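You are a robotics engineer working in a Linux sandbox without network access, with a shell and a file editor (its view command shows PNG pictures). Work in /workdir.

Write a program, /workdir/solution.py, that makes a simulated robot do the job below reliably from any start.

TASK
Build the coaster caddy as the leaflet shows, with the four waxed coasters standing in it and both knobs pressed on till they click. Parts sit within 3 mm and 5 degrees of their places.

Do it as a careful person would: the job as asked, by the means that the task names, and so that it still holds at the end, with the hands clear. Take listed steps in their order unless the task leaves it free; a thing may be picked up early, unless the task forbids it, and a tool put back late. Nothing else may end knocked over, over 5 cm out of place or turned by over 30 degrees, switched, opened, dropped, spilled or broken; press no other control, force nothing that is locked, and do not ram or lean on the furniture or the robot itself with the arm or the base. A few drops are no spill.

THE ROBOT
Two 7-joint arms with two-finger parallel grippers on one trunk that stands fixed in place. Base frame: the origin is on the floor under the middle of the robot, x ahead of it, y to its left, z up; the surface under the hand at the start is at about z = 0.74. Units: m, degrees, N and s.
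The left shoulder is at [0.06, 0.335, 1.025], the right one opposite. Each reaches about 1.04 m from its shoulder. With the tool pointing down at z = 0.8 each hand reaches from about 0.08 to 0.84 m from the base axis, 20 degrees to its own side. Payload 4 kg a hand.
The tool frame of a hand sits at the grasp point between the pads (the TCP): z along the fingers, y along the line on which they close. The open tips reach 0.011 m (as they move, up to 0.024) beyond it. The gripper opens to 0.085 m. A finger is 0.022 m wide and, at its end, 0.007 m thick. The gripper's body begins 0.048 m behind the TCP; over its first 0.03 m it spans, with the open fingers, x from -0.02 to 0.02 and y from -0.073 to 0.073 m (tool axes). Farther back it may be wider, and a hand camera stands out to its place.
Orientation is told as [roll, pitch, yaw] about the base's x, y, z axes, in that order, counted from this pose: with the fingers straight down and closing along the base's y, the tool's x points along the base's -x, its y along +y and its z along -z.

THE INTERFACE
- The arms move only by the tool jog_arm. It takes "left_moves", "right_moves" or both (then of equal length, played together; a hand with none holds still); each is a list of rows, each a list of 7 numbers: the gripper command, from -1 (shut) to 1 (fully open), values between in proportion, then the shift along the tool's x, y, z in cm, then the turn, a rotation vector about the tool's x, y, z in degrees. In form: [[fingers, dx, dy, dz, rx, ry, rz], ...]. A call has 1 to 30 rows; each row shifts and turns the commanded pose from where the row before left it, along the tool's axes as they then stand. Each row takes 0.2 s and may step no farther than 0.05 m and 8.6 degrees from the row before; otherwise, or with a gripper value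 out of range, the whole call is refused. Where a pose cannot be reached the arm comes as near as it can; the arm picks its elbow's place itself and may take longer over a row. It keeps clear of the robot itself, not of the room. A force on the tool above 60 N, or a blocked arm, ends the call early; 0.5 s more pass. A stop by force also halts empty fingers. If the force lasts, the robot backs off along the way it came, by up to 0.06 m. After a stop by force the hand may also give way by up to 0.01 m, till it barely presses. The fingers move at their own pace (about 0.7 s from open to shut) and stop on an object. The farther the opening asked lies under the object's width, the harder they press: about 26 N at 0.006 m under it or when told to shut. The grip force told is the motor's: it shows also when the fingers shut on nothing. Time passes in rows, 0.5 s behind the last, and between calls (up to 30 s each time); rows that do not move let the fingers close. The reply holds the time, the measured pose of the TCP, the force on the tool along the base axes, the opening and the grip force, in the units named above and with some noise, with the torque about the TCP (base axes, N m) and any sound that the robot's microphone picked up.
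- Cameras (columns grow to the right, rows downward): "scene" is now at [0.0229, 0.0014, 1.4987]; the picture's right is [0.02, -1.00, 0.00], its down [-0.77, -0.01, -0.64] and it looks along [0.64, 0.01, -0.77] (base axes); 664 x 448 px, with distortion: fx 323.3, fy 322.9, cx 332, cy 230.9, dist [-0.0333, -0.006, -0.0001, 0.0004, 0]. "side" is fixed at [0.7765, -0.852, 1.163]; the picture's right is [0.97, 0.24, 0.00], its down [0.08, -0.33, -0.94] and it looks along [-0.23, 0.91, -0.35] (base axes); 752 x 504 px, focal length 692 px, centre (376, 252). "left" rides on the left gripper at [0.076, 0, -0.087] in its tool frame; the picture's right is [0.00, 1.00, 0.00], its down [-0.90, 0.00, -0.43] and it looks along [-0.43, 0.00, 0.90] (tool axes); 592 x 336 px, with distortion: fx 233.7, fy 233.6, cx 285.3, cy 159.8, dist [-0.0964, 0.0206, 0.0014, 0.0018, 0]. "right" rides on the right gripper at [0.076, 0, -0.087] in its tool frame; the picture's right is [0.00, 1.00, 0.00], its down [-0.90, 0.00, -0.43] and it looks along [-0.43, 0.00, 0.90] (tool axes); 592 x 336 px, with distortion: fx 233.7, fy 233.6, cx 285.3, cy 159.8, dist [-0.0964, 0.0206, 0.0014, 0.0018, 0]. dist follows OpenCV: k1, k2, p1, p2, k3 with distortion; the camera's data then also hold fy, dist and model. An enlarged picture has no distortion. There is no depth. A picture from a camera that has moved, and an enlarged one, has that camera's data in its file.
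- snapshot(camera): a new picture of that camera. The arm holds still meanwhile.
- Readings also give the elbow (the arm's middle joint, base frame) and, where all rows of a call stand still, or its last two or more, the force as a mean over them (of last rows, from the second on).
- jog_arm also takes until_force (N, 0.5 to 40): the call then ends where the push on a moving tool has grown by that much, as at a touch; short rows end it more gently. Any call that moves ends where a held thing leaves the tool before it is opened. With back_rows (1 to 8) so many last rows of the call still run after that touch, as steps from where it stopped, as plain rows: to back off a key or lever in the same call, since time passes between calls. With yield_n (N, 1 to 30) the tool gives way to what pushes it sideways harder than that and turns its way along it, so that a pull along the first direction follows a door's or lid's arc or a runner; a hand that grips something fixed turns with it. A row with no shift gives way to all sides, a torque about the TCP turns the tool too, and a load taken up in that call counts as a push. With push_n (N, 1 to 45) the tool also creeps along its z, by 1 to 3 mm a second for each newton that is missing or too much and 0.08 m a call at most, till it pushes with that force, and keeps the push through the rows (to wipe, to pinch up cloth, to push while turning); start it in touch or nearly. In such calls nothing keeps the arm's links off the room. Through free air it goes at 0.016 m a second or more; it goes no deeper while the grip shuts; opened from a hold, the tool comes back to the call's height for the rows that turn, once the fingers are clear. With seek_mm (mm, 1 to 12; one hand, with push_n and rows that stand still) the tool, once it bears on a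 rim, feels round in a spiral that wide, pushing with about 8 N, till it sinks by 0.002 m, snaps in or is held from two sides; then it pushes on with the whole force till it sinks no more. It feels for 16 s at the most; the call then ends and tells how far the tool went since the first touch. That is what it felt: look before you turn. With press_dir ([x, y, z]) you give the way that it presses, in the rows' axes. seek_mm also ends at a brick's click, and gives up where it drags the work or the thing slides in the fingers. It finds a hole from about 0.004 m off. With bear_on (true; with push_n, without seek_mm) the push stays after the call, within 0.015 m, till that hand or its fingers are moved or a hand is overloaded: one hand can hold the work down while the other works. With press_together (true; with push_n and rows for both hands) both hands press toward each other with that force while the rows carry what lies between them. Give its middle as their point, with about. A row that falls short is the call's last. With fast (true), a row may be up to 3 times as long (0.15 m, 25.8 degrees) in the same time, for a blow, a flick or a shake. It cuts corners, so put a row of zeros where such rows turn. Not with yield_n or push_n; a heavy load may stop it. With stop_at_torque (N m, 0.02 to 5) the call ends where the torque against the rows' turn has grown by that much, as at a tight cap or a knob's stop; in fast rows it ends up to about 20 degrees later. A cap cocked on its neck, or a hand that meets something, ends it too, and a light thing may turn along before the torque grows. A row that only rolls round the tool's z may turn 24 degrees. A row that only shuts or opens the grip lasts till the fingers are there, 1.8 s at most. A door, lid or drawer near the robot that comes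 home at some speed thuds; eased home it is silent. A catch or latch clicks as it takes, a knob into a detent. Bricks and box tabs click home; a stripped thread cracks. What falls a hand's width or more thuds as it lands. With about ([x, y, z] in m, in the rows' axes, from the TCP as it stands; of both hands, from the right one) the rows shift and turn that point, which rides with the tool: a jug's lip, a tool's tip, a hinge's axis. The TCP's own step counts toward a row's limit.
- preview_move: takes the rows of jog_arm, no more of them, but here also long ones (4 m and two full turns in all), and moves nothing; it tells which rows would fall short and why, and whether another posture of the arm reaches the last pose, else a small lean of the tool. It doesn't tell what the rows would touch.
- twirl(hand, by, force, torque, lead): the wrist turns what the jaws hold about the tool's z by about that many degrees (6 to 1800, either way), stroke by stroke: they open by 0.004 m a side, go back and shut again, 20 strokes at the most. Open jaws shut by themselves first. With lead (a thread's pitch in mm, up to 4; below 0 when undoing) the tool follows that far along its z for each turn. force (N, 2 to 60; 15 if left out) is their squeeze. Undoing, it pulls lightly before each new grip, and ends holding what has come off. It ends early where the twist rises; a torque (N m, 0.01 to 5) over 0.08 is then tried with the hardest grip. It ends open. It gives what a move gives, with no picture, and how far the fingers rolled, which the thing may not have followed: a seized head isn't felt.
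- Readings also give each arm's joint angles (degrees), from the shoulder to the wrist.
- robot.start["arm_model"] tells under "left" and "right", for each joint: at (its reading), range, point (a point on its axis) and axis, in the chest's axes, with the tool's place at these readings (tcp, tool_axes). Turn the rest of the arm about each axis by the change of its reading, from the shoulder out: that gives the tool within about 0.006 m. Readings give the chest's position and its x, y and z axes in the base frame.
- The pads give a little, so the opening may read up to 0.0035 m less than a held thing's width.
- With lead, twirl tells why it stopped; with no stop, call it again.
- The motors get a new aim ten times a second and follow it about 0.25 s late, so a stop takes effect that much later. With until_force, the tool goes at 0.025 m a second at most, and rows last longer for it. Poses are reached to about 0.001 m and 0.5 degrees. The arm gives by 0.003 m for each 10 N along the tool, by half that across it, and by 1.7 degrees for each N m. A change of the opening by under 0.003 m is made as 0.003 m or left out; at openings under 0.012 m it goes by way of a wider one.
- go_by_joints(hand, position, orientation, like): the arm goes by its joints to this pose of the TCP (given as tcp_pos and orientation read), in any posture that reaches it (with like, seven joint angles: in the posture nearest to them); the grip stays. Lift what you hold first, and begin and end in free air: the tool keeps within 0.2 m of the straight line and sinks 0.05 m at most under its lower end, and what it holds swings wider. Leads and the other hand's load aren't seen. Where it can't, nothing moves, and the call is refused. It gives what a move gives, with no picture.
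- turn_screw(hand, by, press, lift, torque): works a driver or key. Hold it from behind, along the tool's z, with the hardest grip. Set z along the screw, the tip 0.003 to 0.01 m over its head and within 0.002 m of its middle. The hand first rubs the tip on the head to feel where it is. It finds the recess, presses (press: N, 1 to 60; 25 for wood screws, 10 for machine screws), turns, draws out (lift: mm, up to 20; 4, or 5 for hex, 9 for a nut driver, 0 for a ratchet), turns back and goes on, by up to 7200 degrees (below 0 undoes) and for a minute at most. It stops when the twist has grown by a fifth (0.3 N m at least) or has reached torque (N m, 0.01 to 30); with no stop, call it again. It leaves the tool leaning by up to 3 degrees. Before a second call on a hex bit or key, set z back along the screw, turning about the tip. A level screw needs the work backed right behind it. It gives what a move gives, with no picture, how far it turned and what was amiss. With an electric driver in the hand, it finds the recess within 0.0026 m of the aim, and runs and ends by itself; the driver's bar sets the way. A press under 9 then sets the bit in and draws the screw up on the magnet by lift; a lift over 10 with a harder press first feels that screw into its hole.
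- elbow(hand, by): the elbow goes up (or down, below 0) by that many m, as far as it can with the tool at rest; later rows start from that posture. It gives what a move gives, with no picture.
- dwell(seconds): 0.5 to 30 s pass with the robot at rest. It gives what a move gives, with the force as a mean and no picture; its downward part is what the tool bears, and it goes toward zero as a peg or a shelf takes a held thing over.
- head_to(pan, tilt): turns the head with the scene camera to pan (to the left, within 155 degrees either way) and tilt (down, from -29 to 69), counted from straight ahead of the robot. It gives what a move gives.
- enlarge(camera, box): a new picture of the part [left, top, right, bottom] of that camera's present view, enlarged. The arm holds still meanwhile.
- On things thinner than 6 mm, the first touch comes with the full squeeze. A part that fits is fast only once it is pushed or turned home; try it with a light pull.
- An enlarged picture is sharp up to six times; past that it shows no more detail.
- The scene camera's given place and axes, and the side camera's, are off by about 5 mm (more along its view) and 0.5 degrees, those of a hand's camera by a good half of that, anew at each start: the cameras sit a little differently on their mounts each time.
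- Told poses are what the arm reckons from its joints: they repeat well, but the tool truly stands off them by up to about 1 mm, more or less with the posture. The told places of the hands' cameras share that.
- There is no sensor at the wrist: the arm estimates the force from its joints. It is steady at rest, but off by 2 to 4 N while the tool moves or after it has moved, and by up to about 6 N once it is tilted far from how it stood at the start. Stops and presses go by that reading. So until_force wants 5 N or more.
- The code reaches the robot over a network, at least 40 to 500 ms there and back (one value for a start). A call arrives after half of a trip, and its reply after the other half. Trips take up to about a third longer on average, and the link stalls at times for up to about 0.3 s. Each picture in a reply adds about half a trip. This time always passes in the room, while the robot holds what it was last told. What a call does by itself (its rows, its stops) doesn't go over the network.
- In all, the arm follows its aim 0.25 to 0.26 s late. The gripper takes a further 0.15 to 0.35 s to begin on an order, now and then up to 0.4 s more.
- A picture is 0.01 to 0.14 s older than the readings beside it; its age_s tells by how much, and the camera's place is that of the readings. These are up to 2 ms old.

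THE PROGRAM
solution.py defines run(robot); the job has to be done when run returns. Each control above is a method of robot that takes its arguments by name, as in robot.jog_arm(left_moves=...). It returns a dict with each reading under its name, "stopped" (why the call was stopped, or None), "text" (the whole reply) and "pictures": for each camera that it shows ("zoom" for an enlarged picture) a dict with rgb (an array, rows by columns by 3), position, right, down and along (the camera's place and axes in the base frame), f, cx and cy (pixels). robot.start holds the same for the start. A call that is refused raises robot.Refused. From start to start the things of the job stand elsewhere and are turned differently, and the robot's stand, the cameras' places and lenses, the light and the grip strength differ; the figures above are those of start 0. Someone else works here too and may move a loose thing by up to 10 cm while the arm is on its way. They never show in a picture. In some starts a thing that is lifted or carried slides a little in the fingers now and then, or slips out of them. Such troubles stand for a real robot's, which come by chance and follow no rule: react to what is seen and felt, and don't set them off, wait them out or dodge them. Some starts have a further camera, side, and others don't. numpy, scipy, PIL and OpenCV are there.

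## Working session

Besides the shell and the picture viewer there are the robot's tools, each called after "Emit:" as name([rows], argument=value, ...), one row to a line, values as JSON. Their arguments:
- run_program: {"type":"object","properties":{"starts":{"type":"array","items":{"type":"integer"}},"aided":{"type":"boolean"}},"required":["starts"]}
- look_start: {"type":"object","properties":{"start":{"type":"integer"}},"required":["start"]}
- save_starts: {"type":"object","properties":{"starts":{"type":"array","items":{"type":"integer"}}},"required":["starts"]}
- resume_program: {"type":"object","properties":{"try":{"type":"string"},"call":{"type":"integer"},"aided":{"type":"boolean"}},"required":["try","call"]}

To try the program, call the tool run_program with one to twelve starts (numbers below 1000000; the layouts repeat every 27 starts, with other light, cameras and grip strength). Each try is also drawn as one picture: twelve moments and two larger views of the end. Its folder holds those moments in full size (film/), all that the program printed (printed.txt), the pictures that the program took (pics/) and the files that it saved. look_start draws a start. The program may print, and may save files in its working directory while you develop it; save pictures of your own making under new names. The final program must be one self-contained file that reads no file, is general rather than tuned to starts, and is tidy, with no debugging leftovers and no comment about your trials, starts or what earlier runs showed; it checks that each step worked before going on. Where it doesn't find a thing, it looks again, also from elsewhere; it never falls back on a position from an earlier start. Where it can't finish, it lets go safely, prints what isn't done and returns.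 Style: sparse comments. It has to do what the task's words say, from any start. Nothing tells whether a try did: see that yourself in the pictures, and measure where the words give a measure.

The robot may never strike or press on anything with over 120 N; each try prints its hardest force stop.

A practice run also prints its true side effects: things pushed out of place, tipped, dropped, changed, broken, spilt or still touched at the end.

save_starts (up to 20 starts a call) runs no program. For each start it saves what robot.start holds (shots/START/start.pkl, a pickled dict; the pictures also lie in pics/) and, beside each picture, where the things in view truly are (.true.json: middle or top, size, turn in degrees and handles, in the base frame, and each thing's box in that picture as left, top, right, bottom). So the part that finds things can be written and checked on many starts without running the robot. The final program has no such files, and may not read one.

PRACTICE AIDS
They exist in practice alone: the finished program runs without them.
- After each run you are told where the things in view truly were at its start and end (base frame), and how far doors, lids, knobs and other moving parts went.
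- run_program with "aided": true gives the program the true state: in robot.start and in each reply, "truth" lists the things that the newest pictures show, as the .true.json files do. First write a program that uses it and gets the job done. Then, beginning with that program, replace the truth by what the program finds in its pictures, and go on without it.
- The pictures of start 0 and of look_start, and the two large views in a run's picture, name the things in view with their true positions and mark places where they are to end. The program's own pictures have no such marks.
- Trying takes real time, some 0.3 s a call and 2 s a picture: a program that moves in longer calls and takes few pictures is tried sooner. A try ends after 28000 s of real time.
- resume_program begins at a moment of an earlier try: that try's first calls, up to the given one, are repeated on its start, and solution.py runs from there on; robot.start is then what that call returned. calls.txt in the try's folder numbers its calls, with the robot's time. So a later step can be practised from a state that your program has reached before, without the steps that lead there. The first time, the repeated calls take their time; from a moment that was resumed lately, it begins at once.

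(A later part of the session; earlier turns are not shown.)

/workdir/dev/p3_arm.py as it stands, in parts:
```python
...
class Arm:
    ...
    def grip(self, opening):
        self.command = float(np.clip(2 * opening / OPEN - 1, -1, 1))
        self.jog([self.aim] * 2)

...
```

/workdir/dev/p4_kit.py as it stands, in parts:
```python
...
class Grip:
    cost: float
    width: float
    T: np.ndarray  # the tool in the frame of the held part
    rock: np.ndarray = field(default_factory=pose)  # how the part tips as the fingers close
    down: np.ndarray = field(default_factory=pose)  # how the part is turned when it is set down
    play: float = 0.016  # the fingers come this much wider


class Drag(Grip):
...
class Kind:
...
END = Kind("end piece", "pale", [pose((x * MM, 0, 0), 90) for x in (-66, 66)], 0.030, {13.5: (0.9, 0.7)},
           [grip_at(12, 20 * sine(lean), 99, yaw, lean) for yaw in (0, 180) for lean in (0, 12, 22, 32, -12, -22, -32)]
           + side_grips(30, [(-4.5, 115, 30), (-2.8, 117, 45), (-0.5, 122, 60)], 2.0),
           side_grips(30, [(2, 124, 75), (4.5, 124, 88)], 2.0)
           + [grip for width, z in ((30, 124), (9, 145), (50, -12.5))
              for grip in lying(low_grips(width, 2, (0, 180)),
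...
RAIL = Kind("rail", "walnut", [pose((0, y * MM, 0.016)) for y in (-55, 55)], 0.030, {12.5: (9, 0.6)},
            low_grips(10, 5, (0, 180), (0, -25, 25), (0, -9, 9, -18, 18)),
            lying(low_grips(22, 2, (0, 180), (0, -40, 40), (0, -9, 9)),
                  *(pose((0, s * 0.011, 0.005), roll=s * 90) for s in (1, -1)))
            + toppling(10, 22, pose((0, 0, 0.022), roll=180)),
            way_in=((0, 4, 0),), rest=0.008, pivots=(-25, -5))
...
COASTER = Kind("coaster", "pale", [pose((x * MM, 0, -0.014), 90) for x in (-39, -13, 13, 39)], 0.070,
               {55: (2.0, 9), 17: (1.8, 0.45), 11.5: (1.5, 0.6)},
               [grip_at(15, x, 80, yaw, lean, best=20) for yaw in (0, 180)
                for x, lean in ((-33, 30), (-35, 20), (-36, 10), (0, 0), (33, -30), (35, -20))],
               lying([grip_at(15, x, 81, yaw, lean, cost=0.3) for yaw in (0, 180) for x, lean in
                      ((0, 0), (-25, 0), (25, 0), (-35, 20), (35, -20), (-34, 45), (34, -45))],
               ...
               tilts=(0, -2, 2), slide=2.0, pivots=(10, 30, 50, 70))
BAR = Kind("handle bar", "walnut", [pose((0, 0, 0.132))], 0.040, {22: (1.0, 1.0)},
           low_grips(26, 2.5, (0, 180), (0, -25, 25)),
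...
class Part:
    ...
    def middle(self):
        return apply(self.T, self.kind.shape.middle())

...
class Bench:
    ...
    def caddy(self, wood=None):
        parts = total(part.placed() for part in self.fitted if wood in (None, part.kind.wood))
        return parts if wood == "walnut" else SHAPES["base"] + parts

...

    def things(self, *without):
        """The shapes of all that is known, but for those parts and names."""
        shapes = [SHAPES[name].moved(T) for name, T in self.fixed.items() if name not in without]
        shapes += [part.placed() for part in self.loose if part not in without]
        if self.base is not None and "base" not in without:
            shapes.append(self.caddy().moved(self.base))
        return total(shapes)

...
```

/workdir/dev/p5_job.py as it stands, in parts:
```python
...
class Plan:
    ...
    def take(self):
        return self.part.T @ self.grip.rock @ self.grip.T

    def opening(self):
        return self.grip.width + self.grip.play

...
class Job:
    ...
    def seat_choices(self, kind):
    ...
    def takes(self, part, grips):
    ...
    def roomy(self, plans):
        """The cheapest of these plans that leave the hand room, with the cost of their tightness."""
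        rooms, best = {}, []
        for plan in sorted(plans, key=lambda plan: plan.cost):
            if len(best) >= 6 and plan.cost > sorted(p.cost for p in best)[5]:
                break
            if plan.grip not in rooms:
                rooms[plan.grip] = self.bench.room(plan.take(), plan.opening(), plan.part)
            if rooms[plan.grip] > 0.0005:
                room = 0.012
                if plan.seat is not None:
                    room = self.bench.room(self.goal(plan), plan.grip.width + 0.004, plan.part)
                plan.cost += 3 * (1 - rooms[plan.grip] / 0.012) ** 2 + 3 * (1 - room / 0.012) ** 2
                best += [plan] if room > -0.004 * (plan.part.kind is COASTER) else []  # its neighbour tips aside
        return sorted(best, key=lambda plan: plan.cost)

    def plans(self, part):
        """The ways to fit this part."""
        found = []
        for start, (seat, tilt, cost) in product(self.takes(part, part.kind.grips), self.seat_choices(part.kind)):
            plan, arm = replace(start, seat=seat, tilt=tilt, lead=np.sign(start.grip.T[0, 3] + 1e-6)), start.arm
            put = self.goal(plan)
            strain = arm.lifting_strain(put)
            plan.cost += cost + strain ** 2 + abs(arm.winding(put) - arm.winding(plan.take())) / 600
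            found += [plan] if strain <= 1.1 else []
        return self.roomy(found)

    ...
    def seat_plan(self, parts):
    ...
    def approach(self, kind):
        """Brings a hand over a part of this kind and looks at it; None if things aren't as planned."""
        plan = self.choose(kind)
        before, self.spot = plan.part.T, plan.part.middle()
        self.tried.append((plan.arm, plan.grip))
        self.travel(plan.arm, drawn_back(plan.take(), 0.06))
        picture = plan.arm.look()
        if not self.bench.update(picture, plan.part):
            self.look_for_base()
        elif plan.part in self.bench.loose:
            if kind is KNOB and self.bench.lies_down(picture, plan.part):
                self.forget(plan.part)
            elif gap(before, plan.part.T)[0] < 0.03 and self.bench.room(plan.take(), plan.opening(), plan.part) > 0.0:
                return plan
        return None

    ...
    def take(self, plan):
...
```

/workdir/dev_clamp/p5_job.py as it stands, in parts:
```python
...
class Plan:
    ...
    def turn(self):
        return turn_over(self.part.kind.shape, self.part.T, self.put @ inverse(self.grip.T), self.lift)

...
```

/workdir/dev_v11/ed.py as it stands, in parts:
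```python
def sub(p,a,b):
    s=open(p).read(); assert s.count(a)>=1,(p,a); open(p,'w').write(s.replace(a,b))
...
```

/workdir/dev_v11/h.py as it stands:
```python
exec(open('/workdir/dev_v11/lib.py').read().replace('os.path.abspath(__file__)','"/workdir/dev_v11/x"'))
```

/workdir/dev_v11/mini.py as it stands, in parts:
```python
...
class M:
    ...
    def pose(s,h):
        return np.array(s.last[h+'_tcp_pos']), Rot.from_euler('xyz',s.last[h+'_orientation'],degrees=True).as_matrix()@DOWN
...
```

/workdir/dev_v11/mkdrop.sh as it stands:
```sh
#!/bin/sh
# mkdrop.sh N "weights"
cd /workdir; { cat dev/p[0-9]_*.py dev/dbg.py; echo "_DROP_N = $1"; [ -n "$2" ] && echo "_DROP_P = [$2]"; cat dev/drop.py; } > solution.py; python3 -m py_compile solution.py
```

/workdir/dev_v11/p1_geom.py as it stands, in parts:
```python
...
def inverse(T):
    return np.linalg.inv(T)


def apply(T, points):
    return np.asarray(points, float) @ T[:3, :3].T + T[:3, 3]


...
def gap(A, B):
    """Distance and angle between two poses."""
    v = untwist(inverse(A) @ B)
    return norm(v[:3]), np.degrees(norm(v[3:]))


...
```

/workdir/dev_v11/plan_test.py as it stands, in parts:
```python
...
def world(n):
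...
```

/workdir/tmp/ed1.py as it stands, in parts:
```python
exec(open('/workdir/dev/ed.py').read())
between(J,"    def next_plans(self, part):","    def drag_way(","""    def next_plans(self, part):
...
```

View /workdir/tmp/o.png

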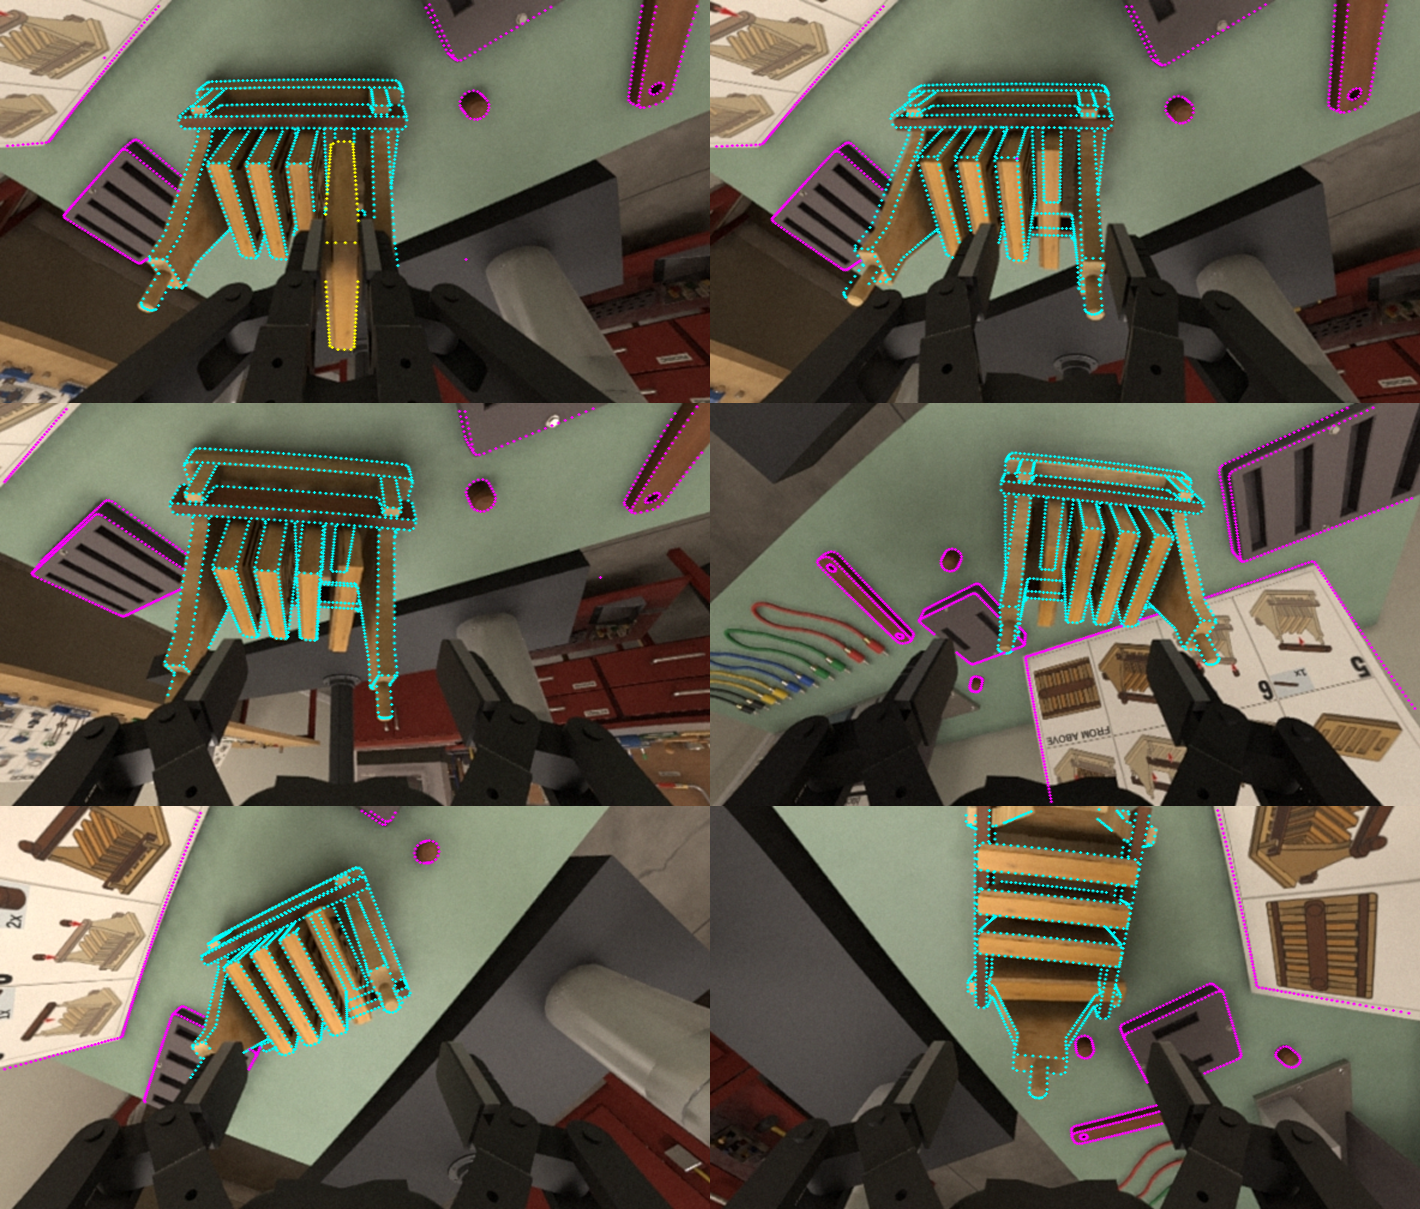

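```bash
cd /workdir && cat dev/p3_arm.py; cat dev/resume.sh; cat dev/dbg.py
```

```text
# ---------------------------------------------------------------- the arms

CAMERA = camera_pose((0.076, 0, -0.087), (0, 1, 0), (-0.903, 0, -0.43), (-0.43, 0, 0.903))
OPEN = 0.085
TIP = 0.024
UPPER_ARM, FOREARM = 0.421, 0.314
STRIDE = 0.01
SLACK = spread(0.7, 0.7, 0.7, 0.3, 0.3, 0.3)  # between the commanded and the reached pose


def tool(p, yaw, lean=0.0):
    """A tool pose; a lean above 0 tips the wrist toward the camera's side."""
    return pose(p, yaw, -lean) @ DOWN


def wrist(T):
    return T[:3, 3] - 0.31 * T[:3, 2]


def drawn_back(T, by):
    """The tool lifted so that the pads stay in their planes."""
    return shifted(T, by * unit(UP - T[:3, 1] * T[2, 1]))


def touching(T, point, way):
    """The tool, turned as T, where its shut fingers meet a point when they come this way."""
    way, half = way @ T[:3, :3], np.array([0.008, 0.0065])
    corner = np.r_[np.clip(0.1 * way[:2], -half, half), TIP - 0.003] + 0.003 * unit(way * (1, 0, 1))
    return shifted(T, point - apply(T, corner))


def swing_of(T):
    return untwist(turning(-UP, T[:3, 2]))[3:]


def yaw_of(T):
    """The tool's yaw once it is swung back to point down."""
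    return np.degrees(np.arctan2(-T[1, 0] - T[0, 1], T[1, 1] - T[0, 0]))


def line(A, B, step, turn=7.0):
    """The poses on the straight way from A to B, without A."""
    distance, angle = gap(A, B)
    count = int(max(1, np.ceil(distance / step), np.ceil(angle / turn)))
    v = untwist(inverse(A) @ B)
    return [A @ twist(v * k / count) for k in range(1, count + 1)]


def paced(poses, step):
    """The same way in even steps, without its first pose."""
    effort = np.cumsum([0.0] + [max(d / step, a / 7.0, 1e-6) for d, a in map(gap, poses, poses[1:])])
    at = np.interp(np.linspace(0, effort[-1], int(effort[-1]) + 2)[1:], effort, np.arange(len(poses)))
    below = np.minimum(at.astype(int), len(poses) - 2)
    return [poses[i] @ twist(untwist(inverse(poses[i]) @ poses[i + 1]) * (s - i)) for i, s in zip(below, at)]


def rows_along(start, path, command):
    """Rows count to two decimals, so each makes up for the rounding of those before it."""
    rows, units = [], np.repeat((0.01, np.pi / 180), 3)
    for T in path:
        row = (untwist(inverse(start) @ T) / units).round(2)
        start = start @ twist(row * units)
        rows.append([command] + row.tolist())
    return rows


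class Relief:
    """A height map of obstacles round a level frame, each with its margin to the sides."""
    CELL, HALF, OVER = 0.002, 400, 0.018

    def __init__(self, frame, off_bench, *groups):
        self.frame, self.off_bench = frame, off_bench
        self.top = np.zeros((2 * self.HALF,) * 2, np.float32)
        for shape, margin in groups:
            top = np.zeros_like(self.top)
            for solid in shape.solids:
                inside = np.zeros(top.shape, np.uint8)
                cv2.fillConvexPoly(inside, cv2.convexHull(self.cells(solid.wire)[:, ::-1].astype(np.int32)), 1)
                i, j = np.nonzero(inside)
                under = apply(frame, np.c_[i - self.HALF, j - self.HALF, 0 * i] * self.CELL)[:, :2]
                roof = solid.planes[solid.planes[:, 2] > 0.05]
                top[i, j] = np.maximum(top[i, j], (-(under @ roof[:, :2].T + roof[:, 3]) / roof[:, 2]).min(1))
            disc = cv2.getStructuringElement(cv2.MORPH_ELLIPSE, (2 * round(margin / self.CELL) + 1,) * 2)
            self.top = np.maximum(self.top, cv2.dilate(top, disc))

    def cells(self, points):
        return np.round(apply(inverse(self.frame), points)[..., :2] / self.CELL).astype(int) + self.HALF

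    def height(self, points):
        i, j = np.moveaxis(self.cells(points).clip(0, len(self.top) - 1), -1, 0)
        return self.top[i, j]

    def levels(self, points, places):
        """How high these points must be lifted to pass over it, when shifted to each of a grid of places."""
        points = points[np.argsort(points[:, 2])]
        cells = self.cells(points + places[0, 0])
        skip = round(STRIDE / self.CELL)
        rows, columns = (skip * np.arange(n) for n in places.shape[:2])
        level = np.zeros(places.shape[:2])
        for n in np.unique(cells // (2, 2), axis=0, return_index=True)[1]:
            strip = self.top.take(cells[n, 0] + rows, 0, mode="clip").take(cells[n, 1] + columns, 1, mode="clip")
            level = np.maximum(level, strip - points[n, 2])
        return level + self.OVER


class Arm:
    def __init__(self, robot, side):
        self.robot, self.side = robot, side
        self.sign = 1 if side == "left" else -1
        self.shoulder = np.array([0.06, 0.335 * self.sign, 1.025])
        self.rest = tool((0.13, 0.75 * self.sign, 1.08), 130 * self.sign)
        self.home = tool((0.47, 0.22 * self.sign, 1.14), 150 * self.sign)
        self.command, self.stuck, self.clicked = 1.0, False, False
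        self.camera, self.camera_match = CAMERA, 0.0
        self.note(robot.start)
        self.aim = self.T

    def note(self, reply):
        roll, pitch, yaw = reply[self.side + "_orientation"]
        self.T = pose(reply[self.side + "_tcp_pos"], yaw, pitch, roll) @ DOWN
        self.width = reply[self.side + "_gripper_width"]
        self.force = np.array(reply[self.side + "_force"])
        self.joints = reply[self.side + "_joint angles"]
        self.reply, text = reply, reply["text"]
        if "snap" in text or "pop" in text:  # a catch takes, or comes undone
            self.clicked = text.rfind("snap") > text.rfind("pop")

    def azimuth(self, T):
        x, y, _ = wrist(T) - self.shoulder
        return np.degrees(np.arctan2(y, x))

    def winding(self, T, about=165):
        """The tool's yaw against the arm's own direction; the wrist turns through 0 to 360."""
        turn = self.sign * (yaw_of(T) - self.azimuth(T))
        return about + wrap(turn - about)

    def turn_to(self, T):
        return abs(self.winding(T) - 180 + self.joints[6])

    def strain(self, T):
        """0 well within reach, 1 at its limit."""
        reach = wrist(T) - self.shoulder
        distance, turn = norm(reach), self.winding(T)
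        bend = np.arccos(np.clip((distance ** 2 + FOREARM ** 2 - UPPER_ARM ** 2) / (2 * distance * FOREARM), -1, 1))
        rise = np.arcsin(reach[2] / distance) - bend
        fold = np.degrees(np.arccos(np.r_[unit(reach[:2]) * np.cos(rise), np.sin(rise)] @ T[:3, 2]))
        return max(0.0, (distance - 0.67) / 0.055, (0.34 - distance) / 0.07, (10 - turn) / 28, (turn - 310) / 40,
                   (fold - 98) / 16, (25 - fold) / 25, (0.22 - norm(wrist(T)[:2])) / 0.12)

    def lifting_strain(self, T):
        return max(self.strain(T), self.strain(raised(T, 0.08)))

    def turns(self, A, B, shares, from_here, loaded=True):
        """Orientations between those of A and B, the way that the wrist can turn. A load stays upright."""
        turn_a = self.winding(A, 180 - self.joints[6]) if from_here else self.winding(A)
        yaws = self.azimuth(A) + self.sign * turn_a, self.azimuth(B) + self.sign * self.winding(B)
        turns = []
        for s in shares:
            yaw = yaws[0] + s * (yaws[1] - yaws[0])
            a, b = (apply(pose(yaw=loaded * (yaw - own)), swing_of(T)) for T, own in zip((A, B), yaws))
            turns.append(twist(np.r_[0, 0, 0, a + s * (b - a)]) @ tool((0, 0, 0), yaw))
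        return turns

    def sweep(self, A, B):
        """The poses from A to B, round the shoulder."""
        ends = np.array([wrist(A), wrist(B)]) - self.shoulder
        shares = np.linspace(0, 1, 25)
        places = ends[0] + np.outer(shares, ends[1] - ends[0])
        places[:, :2] = unit(places[:, :2]) * np.maximum(norm(places[:, :2]), min(0.32, *norm(ends[:, :2])))[:, None]
        turns = self.turns(A, B, shares, True, False)
        return paced([shifted(R, p + self.shoulder - wrist(R)) for R, p in zip(turns, places)], 0.035)

    def lowest_way(self, A, B, hand, load, relief, from_here):
        """The way from A to over B that keeps a load low over a relief, and over the bench.

        Returns its poses, how many of them lead up to its last roomy place, and its cost.
        """
        fine = self.turns(A, B, np.linspace(0, 1, 9), from_here)
        turns = self.turns(A, B, np.linspace(0, 1, int(8 * gap(*fine[:2])[1] / 7) + 2), from_here)
        frame = pose((*B[:2, 3], 0), heading(relief.frame))
        start = apply(inverse(frame), A[:3, 3])[:2] / STRIDE
        first = np.floor(np.minimum(start, 0)).astype(int) - 22
        size = np.ceil(np.maximum(start, 0)).astype(int) + 23 - first
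        places = apply(frame, np.pad((np.moveaxis(np.indices(size), 0, -1) + first) * STRIDE, ((0, 0), (0, 0), (0, 1))))
        level = np.array([relief.levels(apply(R, (hand + load).points()), places) for R in turns])
        level[1:-1] = ndimage.maximum_filter(level, (1, 3, 3))[1:-1]
        roomy = ndimage.maximum_filter(level, (1, 3, 3))
        reach = np.array([norm(places + z[..., None] * UP + wrist(R) - self.shoulder) for R, z in zip(turns, level)])
        brink = np.array([relief.off_bench(places + apply(R, load.middle())) for R in turns]) + 0.06
        toll = 1 + ((level + roomy) / 2 - level.min()) / 0.03
        toll += (np.maximum(abs(reach - 0.51) - 0.15, 0) / 0.02) ** 2 + (np.maximum(brink, 0) / 0.02) ** 2
        index = np.arange(level.size).reshape(level.shape)
        links = []
        for move in product((0, 1), (-1, 0, 1), (-1, 0, 1)):
            here, there = (tuple(slice(max(m, 0), n + min(m, 0)) for m, n in zip(way, level.shape))
                           for way in (-np.array(move), move))
            cost = STRIDE * norm(np.array(move)) * (toll[here] + toll[there]) / 2 + abs(level[here] - level[there])
            links += [np.c_[cost.ravel(), index[there].ravel(), index[here].ravel()]] if any(move) else []
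        cost, there, here = np.vstack(links).T
        graph = sparse.csr_matrix((cost, (there.astype(int), here.astype(int))), (level.size,) * 2)
        left, onward = sparse.csgraph.dijkstra(graph, indices=index[(-1, *-first)], return_predecessors=True)
        i, j = np.floor(start).astype(int) - first
        nodes = [min(index[0, i:i + 2, j:j + 2].ravel(), key=lambda node: left[node] + level.flat[node])]
        while onward[nodes[-1]] >= 0:
            nodes.append(onward[nodes[-1]])
        k, i, j = np.unravel_index(nodes, level.shape)
        need = ndimage.maximum_filter1d(level[k, i, j], 3)
        need[0], need[-1] = max(need[0], A[2, 3]), max(need[-1], B[2, 3])
        count = np.arange(len(nodes))
        z = (need - 0.012 * abs(count[:, None] - count)).max(1)
        way = [shifted(turns[k[n]], places[i[n], j[n]] + z[n] * UP) for n in count]
        rise = line(A, raised(A, z[0] - A[2, 3]), 0.006)
        return rise + way, len(rise) + max(count[roomy[k, i, j] < z + 0.002], default=0) + 1, left[nodes[0]]

    def can_follow(self, path):
        pieces = np.array_split(np.arange(len(path)), min(len(path), 29))
        path = [path[max(piece, key=lambda i: self.strain(path[i]))] for piece in pieces] + path[-1:]
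        try:
            reply = self.robot.preview_move(**{self.side + "_moves": rows_along(self.aim, path, self.command)})
        except self.robot.Refused:
            return False
        return "fall short" not in reply["text"]

    def jog(self, path, bearing=False, **options):
        """One call. Its rows count from the commanded pose (aim), which a tool that bears on something lags."""
        self.note(self.robot.jog_arm(**{self.side + "_moves": rows_along(self.aim, path, self.command)}, **options))
        lag = untwist(inverse(self.T) @ path[-1])
        if "row's line" in self.reply["text"]:
            way = [T for A, B in zip([self.aim] + path, path) for T in line(A, B, 0.0003)]
            nearest = min(way, key=lambda T: norm(T[:3, 3] - self.T[:3, 3]))
            self.aim = self.T @ twist(np.clip(untwist(inverse(self.T) @ nearest), -SLACK, SLACK))
        elif self.reply["stopped"] or (norm(lag[:3]) > 0.004 and not bearing):
            self.aim = self.T
        elif bearing or "until_force" in options or gap(self.aim, path[-1])[0] < 0.001:
            self.aim = path[-1]
        else:
            self.aim = self.T @ twist(np.clip(0.7 * lag, -SLACK, SLACK))
        return self.reply["stopped"]

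    def follow(self, path, **options):
        """Goes through these poses; returns why it stopped early, or None."""
        for first in range(0, len(path), 27):
            chunk = path[first:first + 27]
            chunk = (line(self.aim, chunk[0], 0.048, 8.3) + chunk[1:])[:30]
            stopped = self.jog(chunk, **options)
            self.stuck = "out of reach" in self.reply["text"]
            if stopped or self.stuck:
                return stopped or "the pose is out of reach"
        return None

    def tangled(self):
        return self.stuck or self.joints[1] < -12 or abs(self.joints[2]) > 90

    def go_home(self):
        self.note(self.robot.go_by_joints(hand=self.side, position=self.home[:3, 3].tolist(),
                                          orientation=[0, 0, 150 * self.sign], like=[15, 16, 0, 72, 0, 92, 15]))
        self.aim, self.stuck = self.T, False

    def grip(self, opening):
        self.command = float(np.clip(2 * opening / OPEN - 1, -1, 1))
        self.jog([self.aim] * 2)

    def look(self):
        self.note(self.robot.dwell(seconds=0.5))
        data = self.robot.snapshot(camera=self.side)["pictures"][self.side]
        self.calibrate(data)
        return Picture(data, self.T @ self.camera, finger_shape(self.width).moved(self.T))

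    def calibrate(self, data):
        """Finds how the camera sits on the hand from the open pads, till they have shown clearly."""
        if self.width < OPEN - 0.001 or self.camera_match > 0.8:
            return
        pads, picture = draw_pads().moved(inverse(CAMERA)), Picture(data, pose())
        for shift in product((0, -0.004, 0.004), (0, -0.004, 0.004), (0, -0.007, 0.007)):
            found = fit([picture], Guess(pads, pose(shift), spread(2.2, 2.2, 6, 0.17, 0.17, 0.17)), reach=0.003)
            if found.match > self.camera_match:
                self.camera, self.camera_match = CAMERA @ inverse(found.T), found.match
#!/bin/sh
# resume.sh RUN CALL [extra file]: dev build that takes up the state saved at that call
cd /workdir; cat dev/p[0-9]_*.py dev/dbg.py > solution.py
python3 - $1 $2 >> solution.py <<'P'
import sys,base64
d=base64.b64encode(open('/workdir/runs/%s/s%03d.pkl'%(sys.argv[1],int(sys.argv[2])),'rb').read()).decode()
print('import base64\n_ST = pickle.loads(base64.b64decode("%s"))\n_N[0] = %d\nJob.survey = lambda self: _restore(self, _ST)'%(d,int(sys.argv[2])))
P
[ -n "$3" ] && cat $3 >> solution.py
python3 -m py_compile solution.py


# ---- development hooks (not part of the final program)
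import pickle, time, traceback, warnings
warnings.filterwarnings("ignore", message="Gimbal")
_L = open("log.txt", "w")
_T0 = time.time()
np.set_printoptions(precision=2, suppress=True, linewidth=220)
def LOG(*a):
    print("%4.0f" % (time.time() - _T0), *a, file=_L, flush=True)
def _show(v): return np.r_[v[:3] * 1000, np.degrees(v[3:])]
def _p(T): return "(%.1f %.1f %.1f | %s)" % (*(T[:3, 3] * 1000), np.round(Rotation.from_matrix(T[:3, :3]).as_euler("xyz", degrees=True), 1))
_N = [0, 0]
_JOB = [None]
class _Spy:
    def __init__(s, robot):
        s._r = robot; s.start = robot.start; s.Refused = robot.Refused; s.truth = robot.start.get("truth")
    def __getattr__(s, name):
        f = getattr(s._r, name)
        def call(**k):
            _N[0] += 1
            try:
                r = f(**k)
            except s.Refused as e:
                LOG("  #%d" % _N[0], name, "REFUSED", e); raise
            if name == "jog_arm":
                side = "left" if "left_moves" in k else "right"
                extra = {a: b for a, b in k.items() if not a.endswith("moves")}
                known = ("clock", "left_", "right_", "chest", "head", "left joints", "right joints")
                rest = [l for l in r["text"].split("\n") if l.strip() and not l.startswith(known) and not l.startswith("truth")]
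                LOG("  #%d t%.0f" % (_N[0], r["clock"]), side[0], len(k[side + "_moves"]), extra or "", r[side + "_tcp_pos"], r[side + "_orientation"], "F", r[side + "_force"], "w", r[side + "_gripper_width"], "J", np.round(r[side + "_joint angles"]).astype(int), "STOP" if r["stopped"] else "", " ".join(rest).replace("the force on the tool changed by as much as was asked; the commanded pose now lies on the row's line, as far along as the tool got", "F")[:400])
            elif name == "preview_move":
                LOG("  #%d" % _N[0], "preview", r["text"][:160].replace("\n", " "))
            elif name in ("snapshot", "enlarge"):
                s.truth = r.get("truth")
                LOG("  #%d" % _N[0], name, k.get("camera"))
            return r
        return call
def _wrap(cls, name, after):
    f = getattr(cls, name)
    def g(self, *a, **k):
        r = f(self, *a, **k); after(self, r, *a); return r
    setattr(cls, name, g)
def _state(tag, picture):
    job = _JOB[0]; b = job.bench
    st = dict(tag=tag, call=_N[0], data=picture.data, T=picture.T, hand=[(a.side, a.T, a.width) for a in job.arms], base=b.base, fixed=dict(b.fixed), rough=set(b.rough),
              loose=[(p.kind.name, p.T, p.rough) for p in b.loose], fitted=[(p.kind.name, p.T) for p in b.fitted],
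              held=job.holding and (job.holding.arm.side, job.holding.part.kind.name, job.holding.G), row=b.row, spot=job.spot, truth=job.robot.truth)
    pickle.dump(st, open("p%03d.pkl" % _N[0], "wb"))
_wrap(Arm, "look", lambda s, r: _state(s.side, r))
_wrap(Job, "overview", lambda s, r, *a: _state("scene", r))
_cal = Arm.calibrate
def _cal2(s, data):
    m = s.camera_match; _cal(s, data)
    if m != s.camera_match: LOG("calibrate", s.side, round(s.camera_match, 2), _show(untwist(inverse(CAMERA) @ s.camera)))
Arm.calibrate = _cal2
_wrap(Job, "choose", lambda s, r, *a: LOG("PLAN", r.part.kind.name, type(r.grip).__name__, r.arm.side, "cost %.2f" % r.cost, "part", _p(r.part.T), "grip", _p(r.grip.T @ DOWN), "rock %.0f" % gap(r.grip.rock, np.eye(4))[1], "seat", r.seat is not None and _p(r.seat), r.tilt))
_fit = fit
def fit(pictures, guess, *a, **k):
    r = _fit(pictures, guess, *a, **k)
    import sys
    caller = sys._getframe(1).f_code.co_name
    if caller == "refit": caller = sys._getframe(2).f_code.co_name
    if caller not in ("detect", "<genexpr>", "calibrate", "tried", "lies_down"):
        LOG("    fit", caller, "sup %.2f m %.2f n %d" % (r.support, r.match, r.seen), "chg", _show(r.change), _p(r.T))
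    return r
def _truth(s, r, *a):
    for t in s.robot.truth or []:
        if "caddy" in t["name"] and "leaflet" not in t["name"] or "waxed" in t["name"]:
            b = s.bench.base
            if norm(np.array(t["centre"][:2]) - b[:2, 3]) < 0.09:
                LOG("      true", t["name"], np.round(apply(inverse(b), t["centre"]) * 1000, 1), "yaw", round(wrap(t["yaw"] - heading(b)), 1), "tilt", t["tilt"])
_wrap(Job, "sits_right", _truth)
def _held_truth(s, r, *a):
    arm, part, G = a[0].arm, a[0].part, a[0].G
    mid = {"end piece": 0.071, "rail": 0.011, "coaster": 0.0475, "handle bar": 0.006, "knob": 0.011}[part.kind.name]
    c = apply(arm.T @ G, (0, 0, mid))
    ts = [t for t in s.robot.truth or [] if part.kind.name in t["name"]]
    if ts:
        t = min(ts, key=lambda t: norm(t["centre"] - c))
        bs = [u for u in s.robot.truth if u["name"] == "caddy base"]
        eb = (bs[0]["centre"] - apply(s.bench.base, (0, 0, -0.01))) if bs else np.zeros(3)
        LOG("      HELD true-believed", np.round((t["centre"] - c) @ (arm.T @ G)[:3, :3] * 1000, 1), "tilt", t["tilt"], "rel", np.round((t["centre"] - c - eb) @ (arm.T @ G)[:3, :3] * 1000, 1))
_wrap(Watch, "slid", lambda s, r, *a: LOG("    SLIDE" if r else "    held", "[ %d ] weight %.2f" % (not r, s.weight.sum())))
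_wrap(Arm, "go_home", lambda s, r, *a: LOG("NOTE home", s.side, s.joints, s.reply["stopped"], _p(s.T)))
_sight = Job.sight
def _sight2(self, plan):
    try: _sight(self, plan)
    finally: _held_truth(self, None, plan)
Job.sight = _sight2
def _touched(s, r, plan):
    LOG("NOTE touch", r); s.robot.snapshot(camera=plan.arm.side) if s.robot.truth else 0; _truth(s, r)
_wrap(Job, "press_home", _touched)
_wrap(Bench, "lies_down", lambda s, r, *a: r and LOG("NOTE lies down"))
_wrap(Job, "feel_top", lambda s, r, *a: LOG("NOTE proud %.1f" % (r * 1000)))
_wrap(Job, "pushes", lambda s, r, *a: LOG("NOTE pushes", [(e, _p(T @ DOWN)) for e, T in r]))
_wrap(Job, "standing", lambda s, r, *a: LOG("      at", r[0], "h %.1f" % (r[1] * 1000)))
_KINDS = {k.name: k for k in STEPS}
def _dump(job):
    b = job.bench
    pickle.dump(dict(base=b.base, fixed=b.fixed, rough=b.rough, row=b.row, keep_off=[(q.planes, q.wire) for q in b.keep_off.solids],
                     loose=[(p.kind.name, p.T, p.rough, p.stray) for p in b.loose], fitted=[(p.kind.name, p.T) for p in b.fitted], spot=job.spot,
                     arms=[(a.camera, a.aim, a.command) for a in job.arms]), open("s%03d.pkl" % _N[0], "wb"))
    LOG("STATE at call", _N[0])
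def _restore(job, st):
    b = job.bench
    b.base, b.fixed, b.rough, b.keep_off = st["base"], st["fixed"], st["rough"], Shape([Solid(*q) for q in st["keep_off"]])
    b.row = st["row"]
    job.spot = st.get("spot"); b.loose = [Part(_KINDS[n], *r) for n, *r in st["loose"]]; b.fitted = [Part(_KINDS[n], T, clicked=True) for n, T in st["fitted"]]
    for a, v in zip(job.arms, st["arms"]): a.camera, a.aim, a.command = v; a.camera_match = 1
_fit_one = Job.fit_one
def _fit_one2(self, kind):
    _dump(self); return _fit_one(self, kind)
Job.fit_one = _fit_one2
def _located(s, r, pictures, kind, spot):
    b = s
    LOG("LOCATED", kind.name, r, "loose", [(_p(p.T), np.round(p.middle() * 1000, 1)) for p in b.loose if p.stray], "fitted", len(b.fitted))
    LOG("      truth", [(t["centre"], t.get("yaw"), t.get("tilt")) for t in _JOB[0].robot.truth or [] if kind.name in t["name"]])
_wrap(Bench, "find_stray", _located)
_loc = locate
def locate(*a):
    r = _loc(*a); LOG("  locate", r and "score %.2f match %.2f n %d %s" % (r.score, r.match, r.seen, _p(r.T))); return r
_step = Job.do_step
Job.do_step = lambda self, kind: self.bench.free_seats(kind) and _step(self, kind)
_init = Job.__init__
def _init2(self, robot):
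    _JOB[0] = self; _init(self, robot)
Job.__init__ = _init2
_tinit = Trouble.__init__
Trouble.__init__ = lambda s, *a: ("couldn't be taken" in a[0] or LOG("TROUBLE", *a), _tinit(s, *a))[1]
_run = run
def run(robot):
    spy = _Spy(robot)
    _run(spy)
    if _JOB[0].bench.free_seats(KNOB) and spy.truth:
        for cam in ("left", "right", "scene"):
            r = spy.snapshot(camera=cam)
            LOG("FINAL", cam, [(t["name"], t["centre"], t.get("yaw"), t.get("tilt")) for t in r["truth"] if "caddy" in t["name"] or "waxed" in t["name"]])
    LOG("end")
```

```bash
cd /workdir && cat dev/plan_test.py; cat dev/ed.py; ls runs/066_start156/*.pkl | grep "/s" | head -30
```

```text
exec(open('/workdir/dev/h.py').read())
LOG=lambda *a: None
class Rb:
    Refused=KeyError
    def preview_move(s,**k): return {'text':''}
def world(n):
    tr=truth_of(n); r=Rb(); r.start=pickle.load(open(f'/workdir/shots/{n}/start.pkl','rb'))
    job=Job(r); b=job.bench
    g=lambda nm:[t for t in tr if t['name']==nm]
    base=g('caddy base'); co=g('waxed coaster'); en=g('caddy end piece')
    if not base or len(co)<4 or len(en)<2: return None
    c=np.mean([t['centre'] for t in co],0); e=np.mean([t['centre'] for t in en],0)
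    yaw=np.degrees(np.arctan2(*(e-c)[1::-1]))
    b.base=pose((*base[0]['centre'][:2],.76),base[0]['yaw'])
    for name,p in (('rack',c),('stand',e)):
        b.fixed[name]=pose((*p[:2],.76),yaw+90); k,sl=HOLDERS[name]; b.loose+=[Part(k,b.fixed[name]@S,False) for S in sl]
    row=pose((*e[:2],TABLE),yaw)
    b.row=row; b.rough=set()
    lf=g('coaster caddy leaflet')
    u=apply(inverse(row),lf[0]['centre']) if lf else (-.225,.2)
    b.fixed['leaflet']=row@pose((u[0],u[1]-0.0965,0))
    zones = [(165, 500, -220, 50, 16), (160, 500, 50, 200, 130), (190, 500, 160, 200, 420), (-600, 500, 320, 360, 600)]
    b.keep_off = total(slab(rectangle(*zone[:4]), 0, zone[4]) for zone in zones).moved(row)
    for nm,k in (('caddy rail',RAIL),('caddy handle bar',BAR),('caddy knob',KNOB)):
        b.loose+=[Part(k,pose((*t['centre'][:2],TABLE),0 if k is KNOB else t['yaw'])) for t in g(nm)]
    for a in job.arms: a.T=a.aim=a.rest; a.joints=[0]*6+[180-a.winding(a.rest)]
    return job
if __name__=='__main__':
  for n in map(int,sys.argv[1:]):
    job=world(n)
    if not job: print(n,'no truth'); continue
    b=job.bench; out=[]; t=time.time()
    for kind in STEPS:
        while b.free_seats(kind):
            if not any(p.kind is kind for p in b.loose): out.append(kind.name[0]+'?'); break
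            try: plan=job.choose(kind)
            except Trouble as e: out.append('**'+kind.name+'**'); b.fitted+=[Part(kind,S) for S in b.free_seats(kind)]; b.loose=[p for p in b.loose if p.kind is not kind]; break
            if plan.seat is None: out.append('**'+type(plan.grip).__name__+' '+kind.name+'**'); b.loose.remove(plan.part); b.loose.append(Part(kind,next(job.free_spots(plan,job.next_plans))[0],False,True)); continue
            take=plan.take(); ar=b.things(plan.part)+b.keep_off; put=job.goal(plan)
            way,roomy,toll=job.carry_way(plan,take,raised(put,kind.hover)); G=inverse(plan.grip.T)
            body=hand_shape(plan.grip.width)+kind.shape.moved(G); cl=min(clearance(body.moved(T),ar,0.02) for T in paced(way[5:],0.005)[::2]) if os.environ.get('CL') else 0
            hi=max((T@G)[2,3] for T in way)-TABLE
            rk=gap(plan.grip.rock,np.eye(4))[1]
            out.append('%s%s%.1f[%d%s %d/%d h%d n%d/%d c%d]'%(kind.name[0].upper(),plan.arm.side[0],plan.cost,round(-np.degrees(np.arcsin(plan.grip.T[2,0]))),'r%d'%round(rk) if rk>1 else '',b.room(take,plan.grip.width+.016,plan.part)*1000,b.room(put,plan.grip.width+.004,plan.part)*1000,hi*1000,roomy,len(way),cl*1000))
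            b.loose.remove(plan.part); plan.part.T=plan.seat; b.fitted.append(plan.part)
    print(n,' '.join(out),'%.0fs'%(time.time()-t),flush=True)
def sub(p,a,b):
    s=open(p).read(); assert s.count(a)>=1,(p,a); open(p,'w').write(s.replace(a,b))
def between(p,a,b,new):
    s=open(p).read(); i=s.index(a); j=s.index(b,i); open(p,'w').write(s[:i]+new+s[j:])
G,V,A,K,J,D=['/workdir/dev/'+n+'.py' for n in ('p1_geom','p2_vision','p3_arm','p4_kit','p5_job','dbg')]
runs/066_start156/s007.pkl
runs/066_start156/s043.pkl
runs/066_start156/s063.pkl
runs/066_start156/s090.pkl
runs/066_start156/s112.pkl
runs/066_start156/s148.pkl
runs/066_start156/s185.pkl
runs/066_start156/s210.pkl
runs/066_start156/s248.pkl
runs/066_start156/s284.pkl
runs/066_start156/s295.pkl
runs/066_start156/s320.pkl
runs/066_start156/s348.pkl
runs/066_start156/s399.pkl
runs/066_start156/s424.pkl
runs/066_start156/s450.pkl
runs/066_start156/s475.pkl
runs/066_start156/s500.pkl
runs/066_start156/s525.pkl
runs/066_start156/s551.pkl
runs/066_start156/s576.pkl
runs/066_start156/s601.pkl
runs/066_start156/s625.pkl
runs/066_start156/s650.pkl
```

```bash
cd /workdir && cat dev/fall_test.py; cat dev/mkdrop.sh; cat mk.sh
```

```text
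exec(open('/workdir/dev/plan_test.py').read().split("if __name__")[0])
def P(T): return "(%.0f %.0f %.0f | %s)" % (*(T[:3, 3] * 1000), np.round(Rotation.from_matrix(T[:3, :3]).as_euler("xyz", degrees=True)))
def fallen(n, kind, rng):
    job=world(n)
    if not job: return None, None
    b=job.bench
    for k in STEPS[:STEPS.index(kind)]:
        b.fitted+=[Part(k,S) for S in k.seats]; b.loose=[p for p in b.loose if p.kind is not k]
    mine=sorted(b.loose_ones(kind),key=lambda p:gap(p.T,b.base)[0])
    if len(mine)<len(kind.seats): return None, None
    k=rng.integers(len(kind.seats))
    b.fitted+=[Part(kind,S) for S in kind.seats[:k]]
    for p in mine[:k+1]: b.loose.remove(p)
    src=mine[k].middle()
    for _ in range(2000):
        c=src+rng.random()*(b.base[:3,3]-src)+np.r_[rng.normal(0,0.08,2),0]
        T=pose(yaw=rng.uniform(0,360))@pose(roll=90*rng.choice([-1,1]))
        if os.environ.get('UPS'): T=T@pose(roll=90*np.sign(T[2,1]))
        T=shifted(T,np.r_[c[:2]-apply(T,kind.shape.middle())[:2],TABLE-kind.shape.bottom(T)])
        if os.environ.get('ONBASE'):
            T=shifted(T,np.r_[b.base[:2,3]+rng.normal(0,0.03,2)-apply(T,kind.shape.middle())[:2],0.0202])
            if clearance(kind.shape.moved(T),b.things()+b.keep_off)>0.0001: break
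        if b.off_bench(apply(T,kind.shape.points())).max()<0 and clearance(kind.shape.moved(T),b.things()+b.keep_off)>0.001: break
    part=Part(kind,settled(kind,T),False,True); b.loose=[p for p in b.loose if p.kind is not kind or kind is COASTER]+[part]
    return job,part
if __name__=='__main__':
  kind={'c':COASTER,'r':RAIL,'b':BAR,'e':END}[sys.argv[1]]
  for n in map(int,sys.argv[2:]):
    rng=np.random.default_rng(n)
    job,part=fallen(n%27,kind,rng)
    if not job: continue
    b=job.bench; out=[np.round(part.middle()*1000)[:2]]; t=time.time()
    for _ in range(6):
        for planner in [job.seat_plan, job.pivot_plan]+[partial(job.shift_plan, onward=o, moves=m) for o in (job.next_plans, job.upright_takes, None) for m in (Part.flat_grips, Part.upright_grips, Part.drags)]:
            plan=planner([part])
            if plan: break
        if not plan: out.append('**NONE**'); break
        if plan.seat is not None: out.append('seat%.1f'%plan.cost); break
        Pn=plan.grip.stood if isinstance(plan.grip,Pivot) else settled(kind,plan.put@inverse(plan.grip.T))
        if 0.2<abs(Pn[2,2])<0.9: Pn=turning(Pn[:3,1]*np.sign(Pn[2,1]),UP)@shifted(Pn,-Pn[:3,3]) if kind is RAIL else pose(yaw=heading(Pn)); Pn=shifted(Pn,np.r_[apply(plan.put@inverse(plan.grip.T),kind.shape.middle())[:2]-apply(Pn,kind.shape.middle())[:2],TABLE-kind.shape.bottom(Pn)]); out.append('topple')
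        out.append('%s%s %.1f d%.0f %.0fs'%(type(plan.grip).__name__,'^'*int(Pn[2,2]>.9),plan.cost,1000*norm(apply(Pn,kind.shape.middle())-part.middle()),time.time()-t))
        part.T=Pn
    print(n,*out,'%.0fs'%(time.time()-t),flush=True)
#!/bin/sh
# mkdrop.sh N "weights" late
cd /workdir; { cat dev/p[0-9]_*.py dev/dbg.py; echo "_DROP_N = $1"; [ -n "$2" ] && echo "_DROP_P = [$2]"; echo "_DROP_LATE = ${3:-0}"; cat dev/drop.py; } > solution.py; python3 -m py_compile solution.py
#!/bin/sh
# ./mk.sh [final]
cd /workdir
if [ "$1" = final ]; then cat dev/p[0-9]_*.py > solution.py; else cat dev/p[0-9]_*.py dev/dbg.py > solution.py; fi
python3 -m py_compile solution.py && wc -l solution.py
```

```bash
cd /workdir && cp -r dev dev_v12 && python3 - <<'E'
exec(open('/workdir/dev/ed.py').read())
sub(K,'''    play: float = 0.016  # the fingers come this much wider
''','''    play: float = 0.016  # the fingers come this much wider
    room: float = 0.0005  # the least that the hand needs
''')
sub(K,'''BAR = Kind("handle bar"''','''# For a coaster that sticks in the caddy. Its neighbours tip aside a little.
TIGHT_GRIPS = [replace(grip, play=0.005, room=-0.004, cost=grip.cost + 1) for grip in COASTER.grips]
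BAR = Kind("handle bar"''')
sub(K,'''    def things(self, *without):''','''    def sticks(self, part):
        """Whether a coaster stands between the rails without being home."""
        x, y, _ = apply(inverse(self.base), part.middle())
        return part.kind is COASTER and part.T[2, 2] > 0.9 and abs(x) < 0.055 and abs(y) < 0.025

    def things(self, *without):''')
sub(J,'''            if rooms[plan.grip] > 0.0005:''','''            if rooms[plan.grip] > plan.grip.room:''')
sub(J,'''        found = []
        for start, (seat, tilt, cost) in product(self.takes(part, part.kind.grips), self.seat_choices(part.kind)):''','''        found, grips = [], part.kind.grips + TIGHT_GRIPS * self.bench.sticks(part)
        for start, (seat, tilt, cost) in product(self.takes(part, grips), self.seat_choices(part.kind)):''')
sub(J,'''            elif gap(before, plan.part.T)[0] < 0.03 and self.bench.room(plan.take(), plan.opening(), plan.part) > 0.0:
                return plan
''','''            elif gap(before, plan.part.T)[0] < 0.03:
                room = self.bench.room(plan.take(), plan.opening(), plan.part)
                return plan if room > plan.grip.room - 0.0005 else None
''')
E
cat > dev/stuck_test.py <<'E'
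exec(open('/workdir/dev/plan_test.py').read().split("if __name__")[0])
for n in map(int,sys.argv[1:]):
    out=[]
    for case in range(4):
        rng=np.random.default_rng(n*10+case)
        job=world(n)
        if not job: break
        b=job.bench
        for k in (END,RAIL):
            b.fitted+=[Part(k,S) for S in k.seats]; b.loose=[p for p in b.loose if p.kind is not k]
        b.loose=[p for p in b.loose if p.kind is not COASTER]
        seats=COASTER.seats[::rng.choice([1,-1])]; k=[3,3,0,2][case]; turn=pose(yaw=180*rng.integers(2))
        b.fitted+=[Part(COASTER,S@turn) for S in seats[:k]]
        s=[1,-1,1,-1][case]
        T=b.base@seats[k]@turn@pose((s*0.0015*-1,0,0.008),0,s*8.8)
        part=Part(COASTER,T,False,True); b.loose.append(part)
        plan=job.seat_plan([part])
        out.append('NONE' if not plan else '%s%.1f x%d p%d r%.1f'%(plan.arm.side[0],plan.cost,plan.grip.T[0,3]*1000*s,plan.grip.play*1000,1000*b.room(plan.take(),plan.opening(),part)))
    print(n,out,flush=True)
E
cat dev/h.py | head -20; timeout 500 python3 dev/stuck_test.py 0 1 2 3 4 5 6 7 21
```

```text
exec(open('/workdir/dev/lib.py').read().replace('os.path.abspath(__file__)','"/workdir/dev/x"'))Traceback (most recent call last):
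  File "/workdir/dev/stuck_test.py", line 17, in <module>
    plan=job.seat_plan([part])
  File "/workdir/dev/p5_job.py", line 307, in seat_plan
    for plan in sorted((plan for part in parts for plan in self.plans(part)), key=lambda plan: plan.cost)[:12]:
                ~~~~~~^^^^^^^^^^^^^^^^^^^^^^^^^^^^^^^^^^^^^^^^^^^^^^^^^^^^^^^^^^^^^^^^^^^^^^^^^^^^^^^^^^^
  File "/workdir/dev/p5_job.py", line 307, in <genexpr>
    for plan in sorted((plan for part in parts for plan in self.plans(part)), key=lambda plan: plan.cost)[:12]:
                                                           ~~~~~~~~~~^^^^^^
  File "/workdir/dev/p5_job.py", line 292, in plans
    found, grips = [], part.kind.grips + TIGHT_GRIPS * self.bench.sticks(part)
                                         ~~~~~~~~~~~~^~~~~~~~~~~~~~~~~~~~~~~~~
TypeError: can't multiply sequence by non-int of type 'numpy.bool'
```

```bash
cd /workdir && python3 - <<'E'
exec(open('/workdir/dev/ed.py').read())
sub(J,'''part.kind.grips + TIGHT_GRIPS * self.bench.sticks(part)''','''part.kind.grips + (TIGHT_GRIPS if self.bench.sticks(part) else [])''')
E
timeout 560 python3 dev/stuck_test.py 0 1 2 3 4 5 6 7 21
```

```text
0 ['l9.8 x43 p5 r-3.0', 'r10.7 x-43 p5 r-2.0', 'r8.7 x-43 p5 r-2.0', 'l9.5 x43 p5 r-2.6']
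1 ['l9.2 x-43 p5 r-2.0', 'r9.1 x-43 p5 r-2.0', 'l3.2 x43 p16 r5.0', 'r7.3 x-43 p5 r2.0']
2 ['l10.3 x45 p5 r-2.4', 'l9.5 x43 p5 r-2.6', 'l3.2 x43 p16 r5.0', 'l9.3 x-40 p5 r2.0']
3 ['r9.2 x-43 p5 r-2.0', 'l9.5 x-43 p5 r-2.0', 'r3.4 x43 p16 r5.0', 'r7.3 x-43 p5 r2.0']
4 ['r9.2 x-43 p5 r-2.0', 'r9.6 x-43 p5 r-2.0', 'r4.4 x40 p16 r3.9', 'r7.5 x-43 p5 r2.0']
5 ['r9.2 x-43 p5 r-2.0', 'l9.2 x-43 p5 r-2.0', 'l3.3 x43 p16 r5.0', 'r7.2 x-43 p5 r2.0']
6 ['l9.4 x-43 p5 r-2.0', 'l9.2 x-43 p5 r-2.0', 'l3.4 x43 p16 r5.0', 'l7.3 x-43 p5 r2.0']
7 ['r9.2 x-43 p5 r-2.0', 'r9.1 x-43 p5 r-2.0', 'r4.3 x40 p16 r3.9', 'r7.0 x-43 p5 r2.0']
21 ['r9.2 x-43 p5 r-2.0', 'r9.2 x-43 p5 r-2.0', 'r3.1 x43 p16 r5.0', 'l7.2 x-43 p5 r2.0']
```

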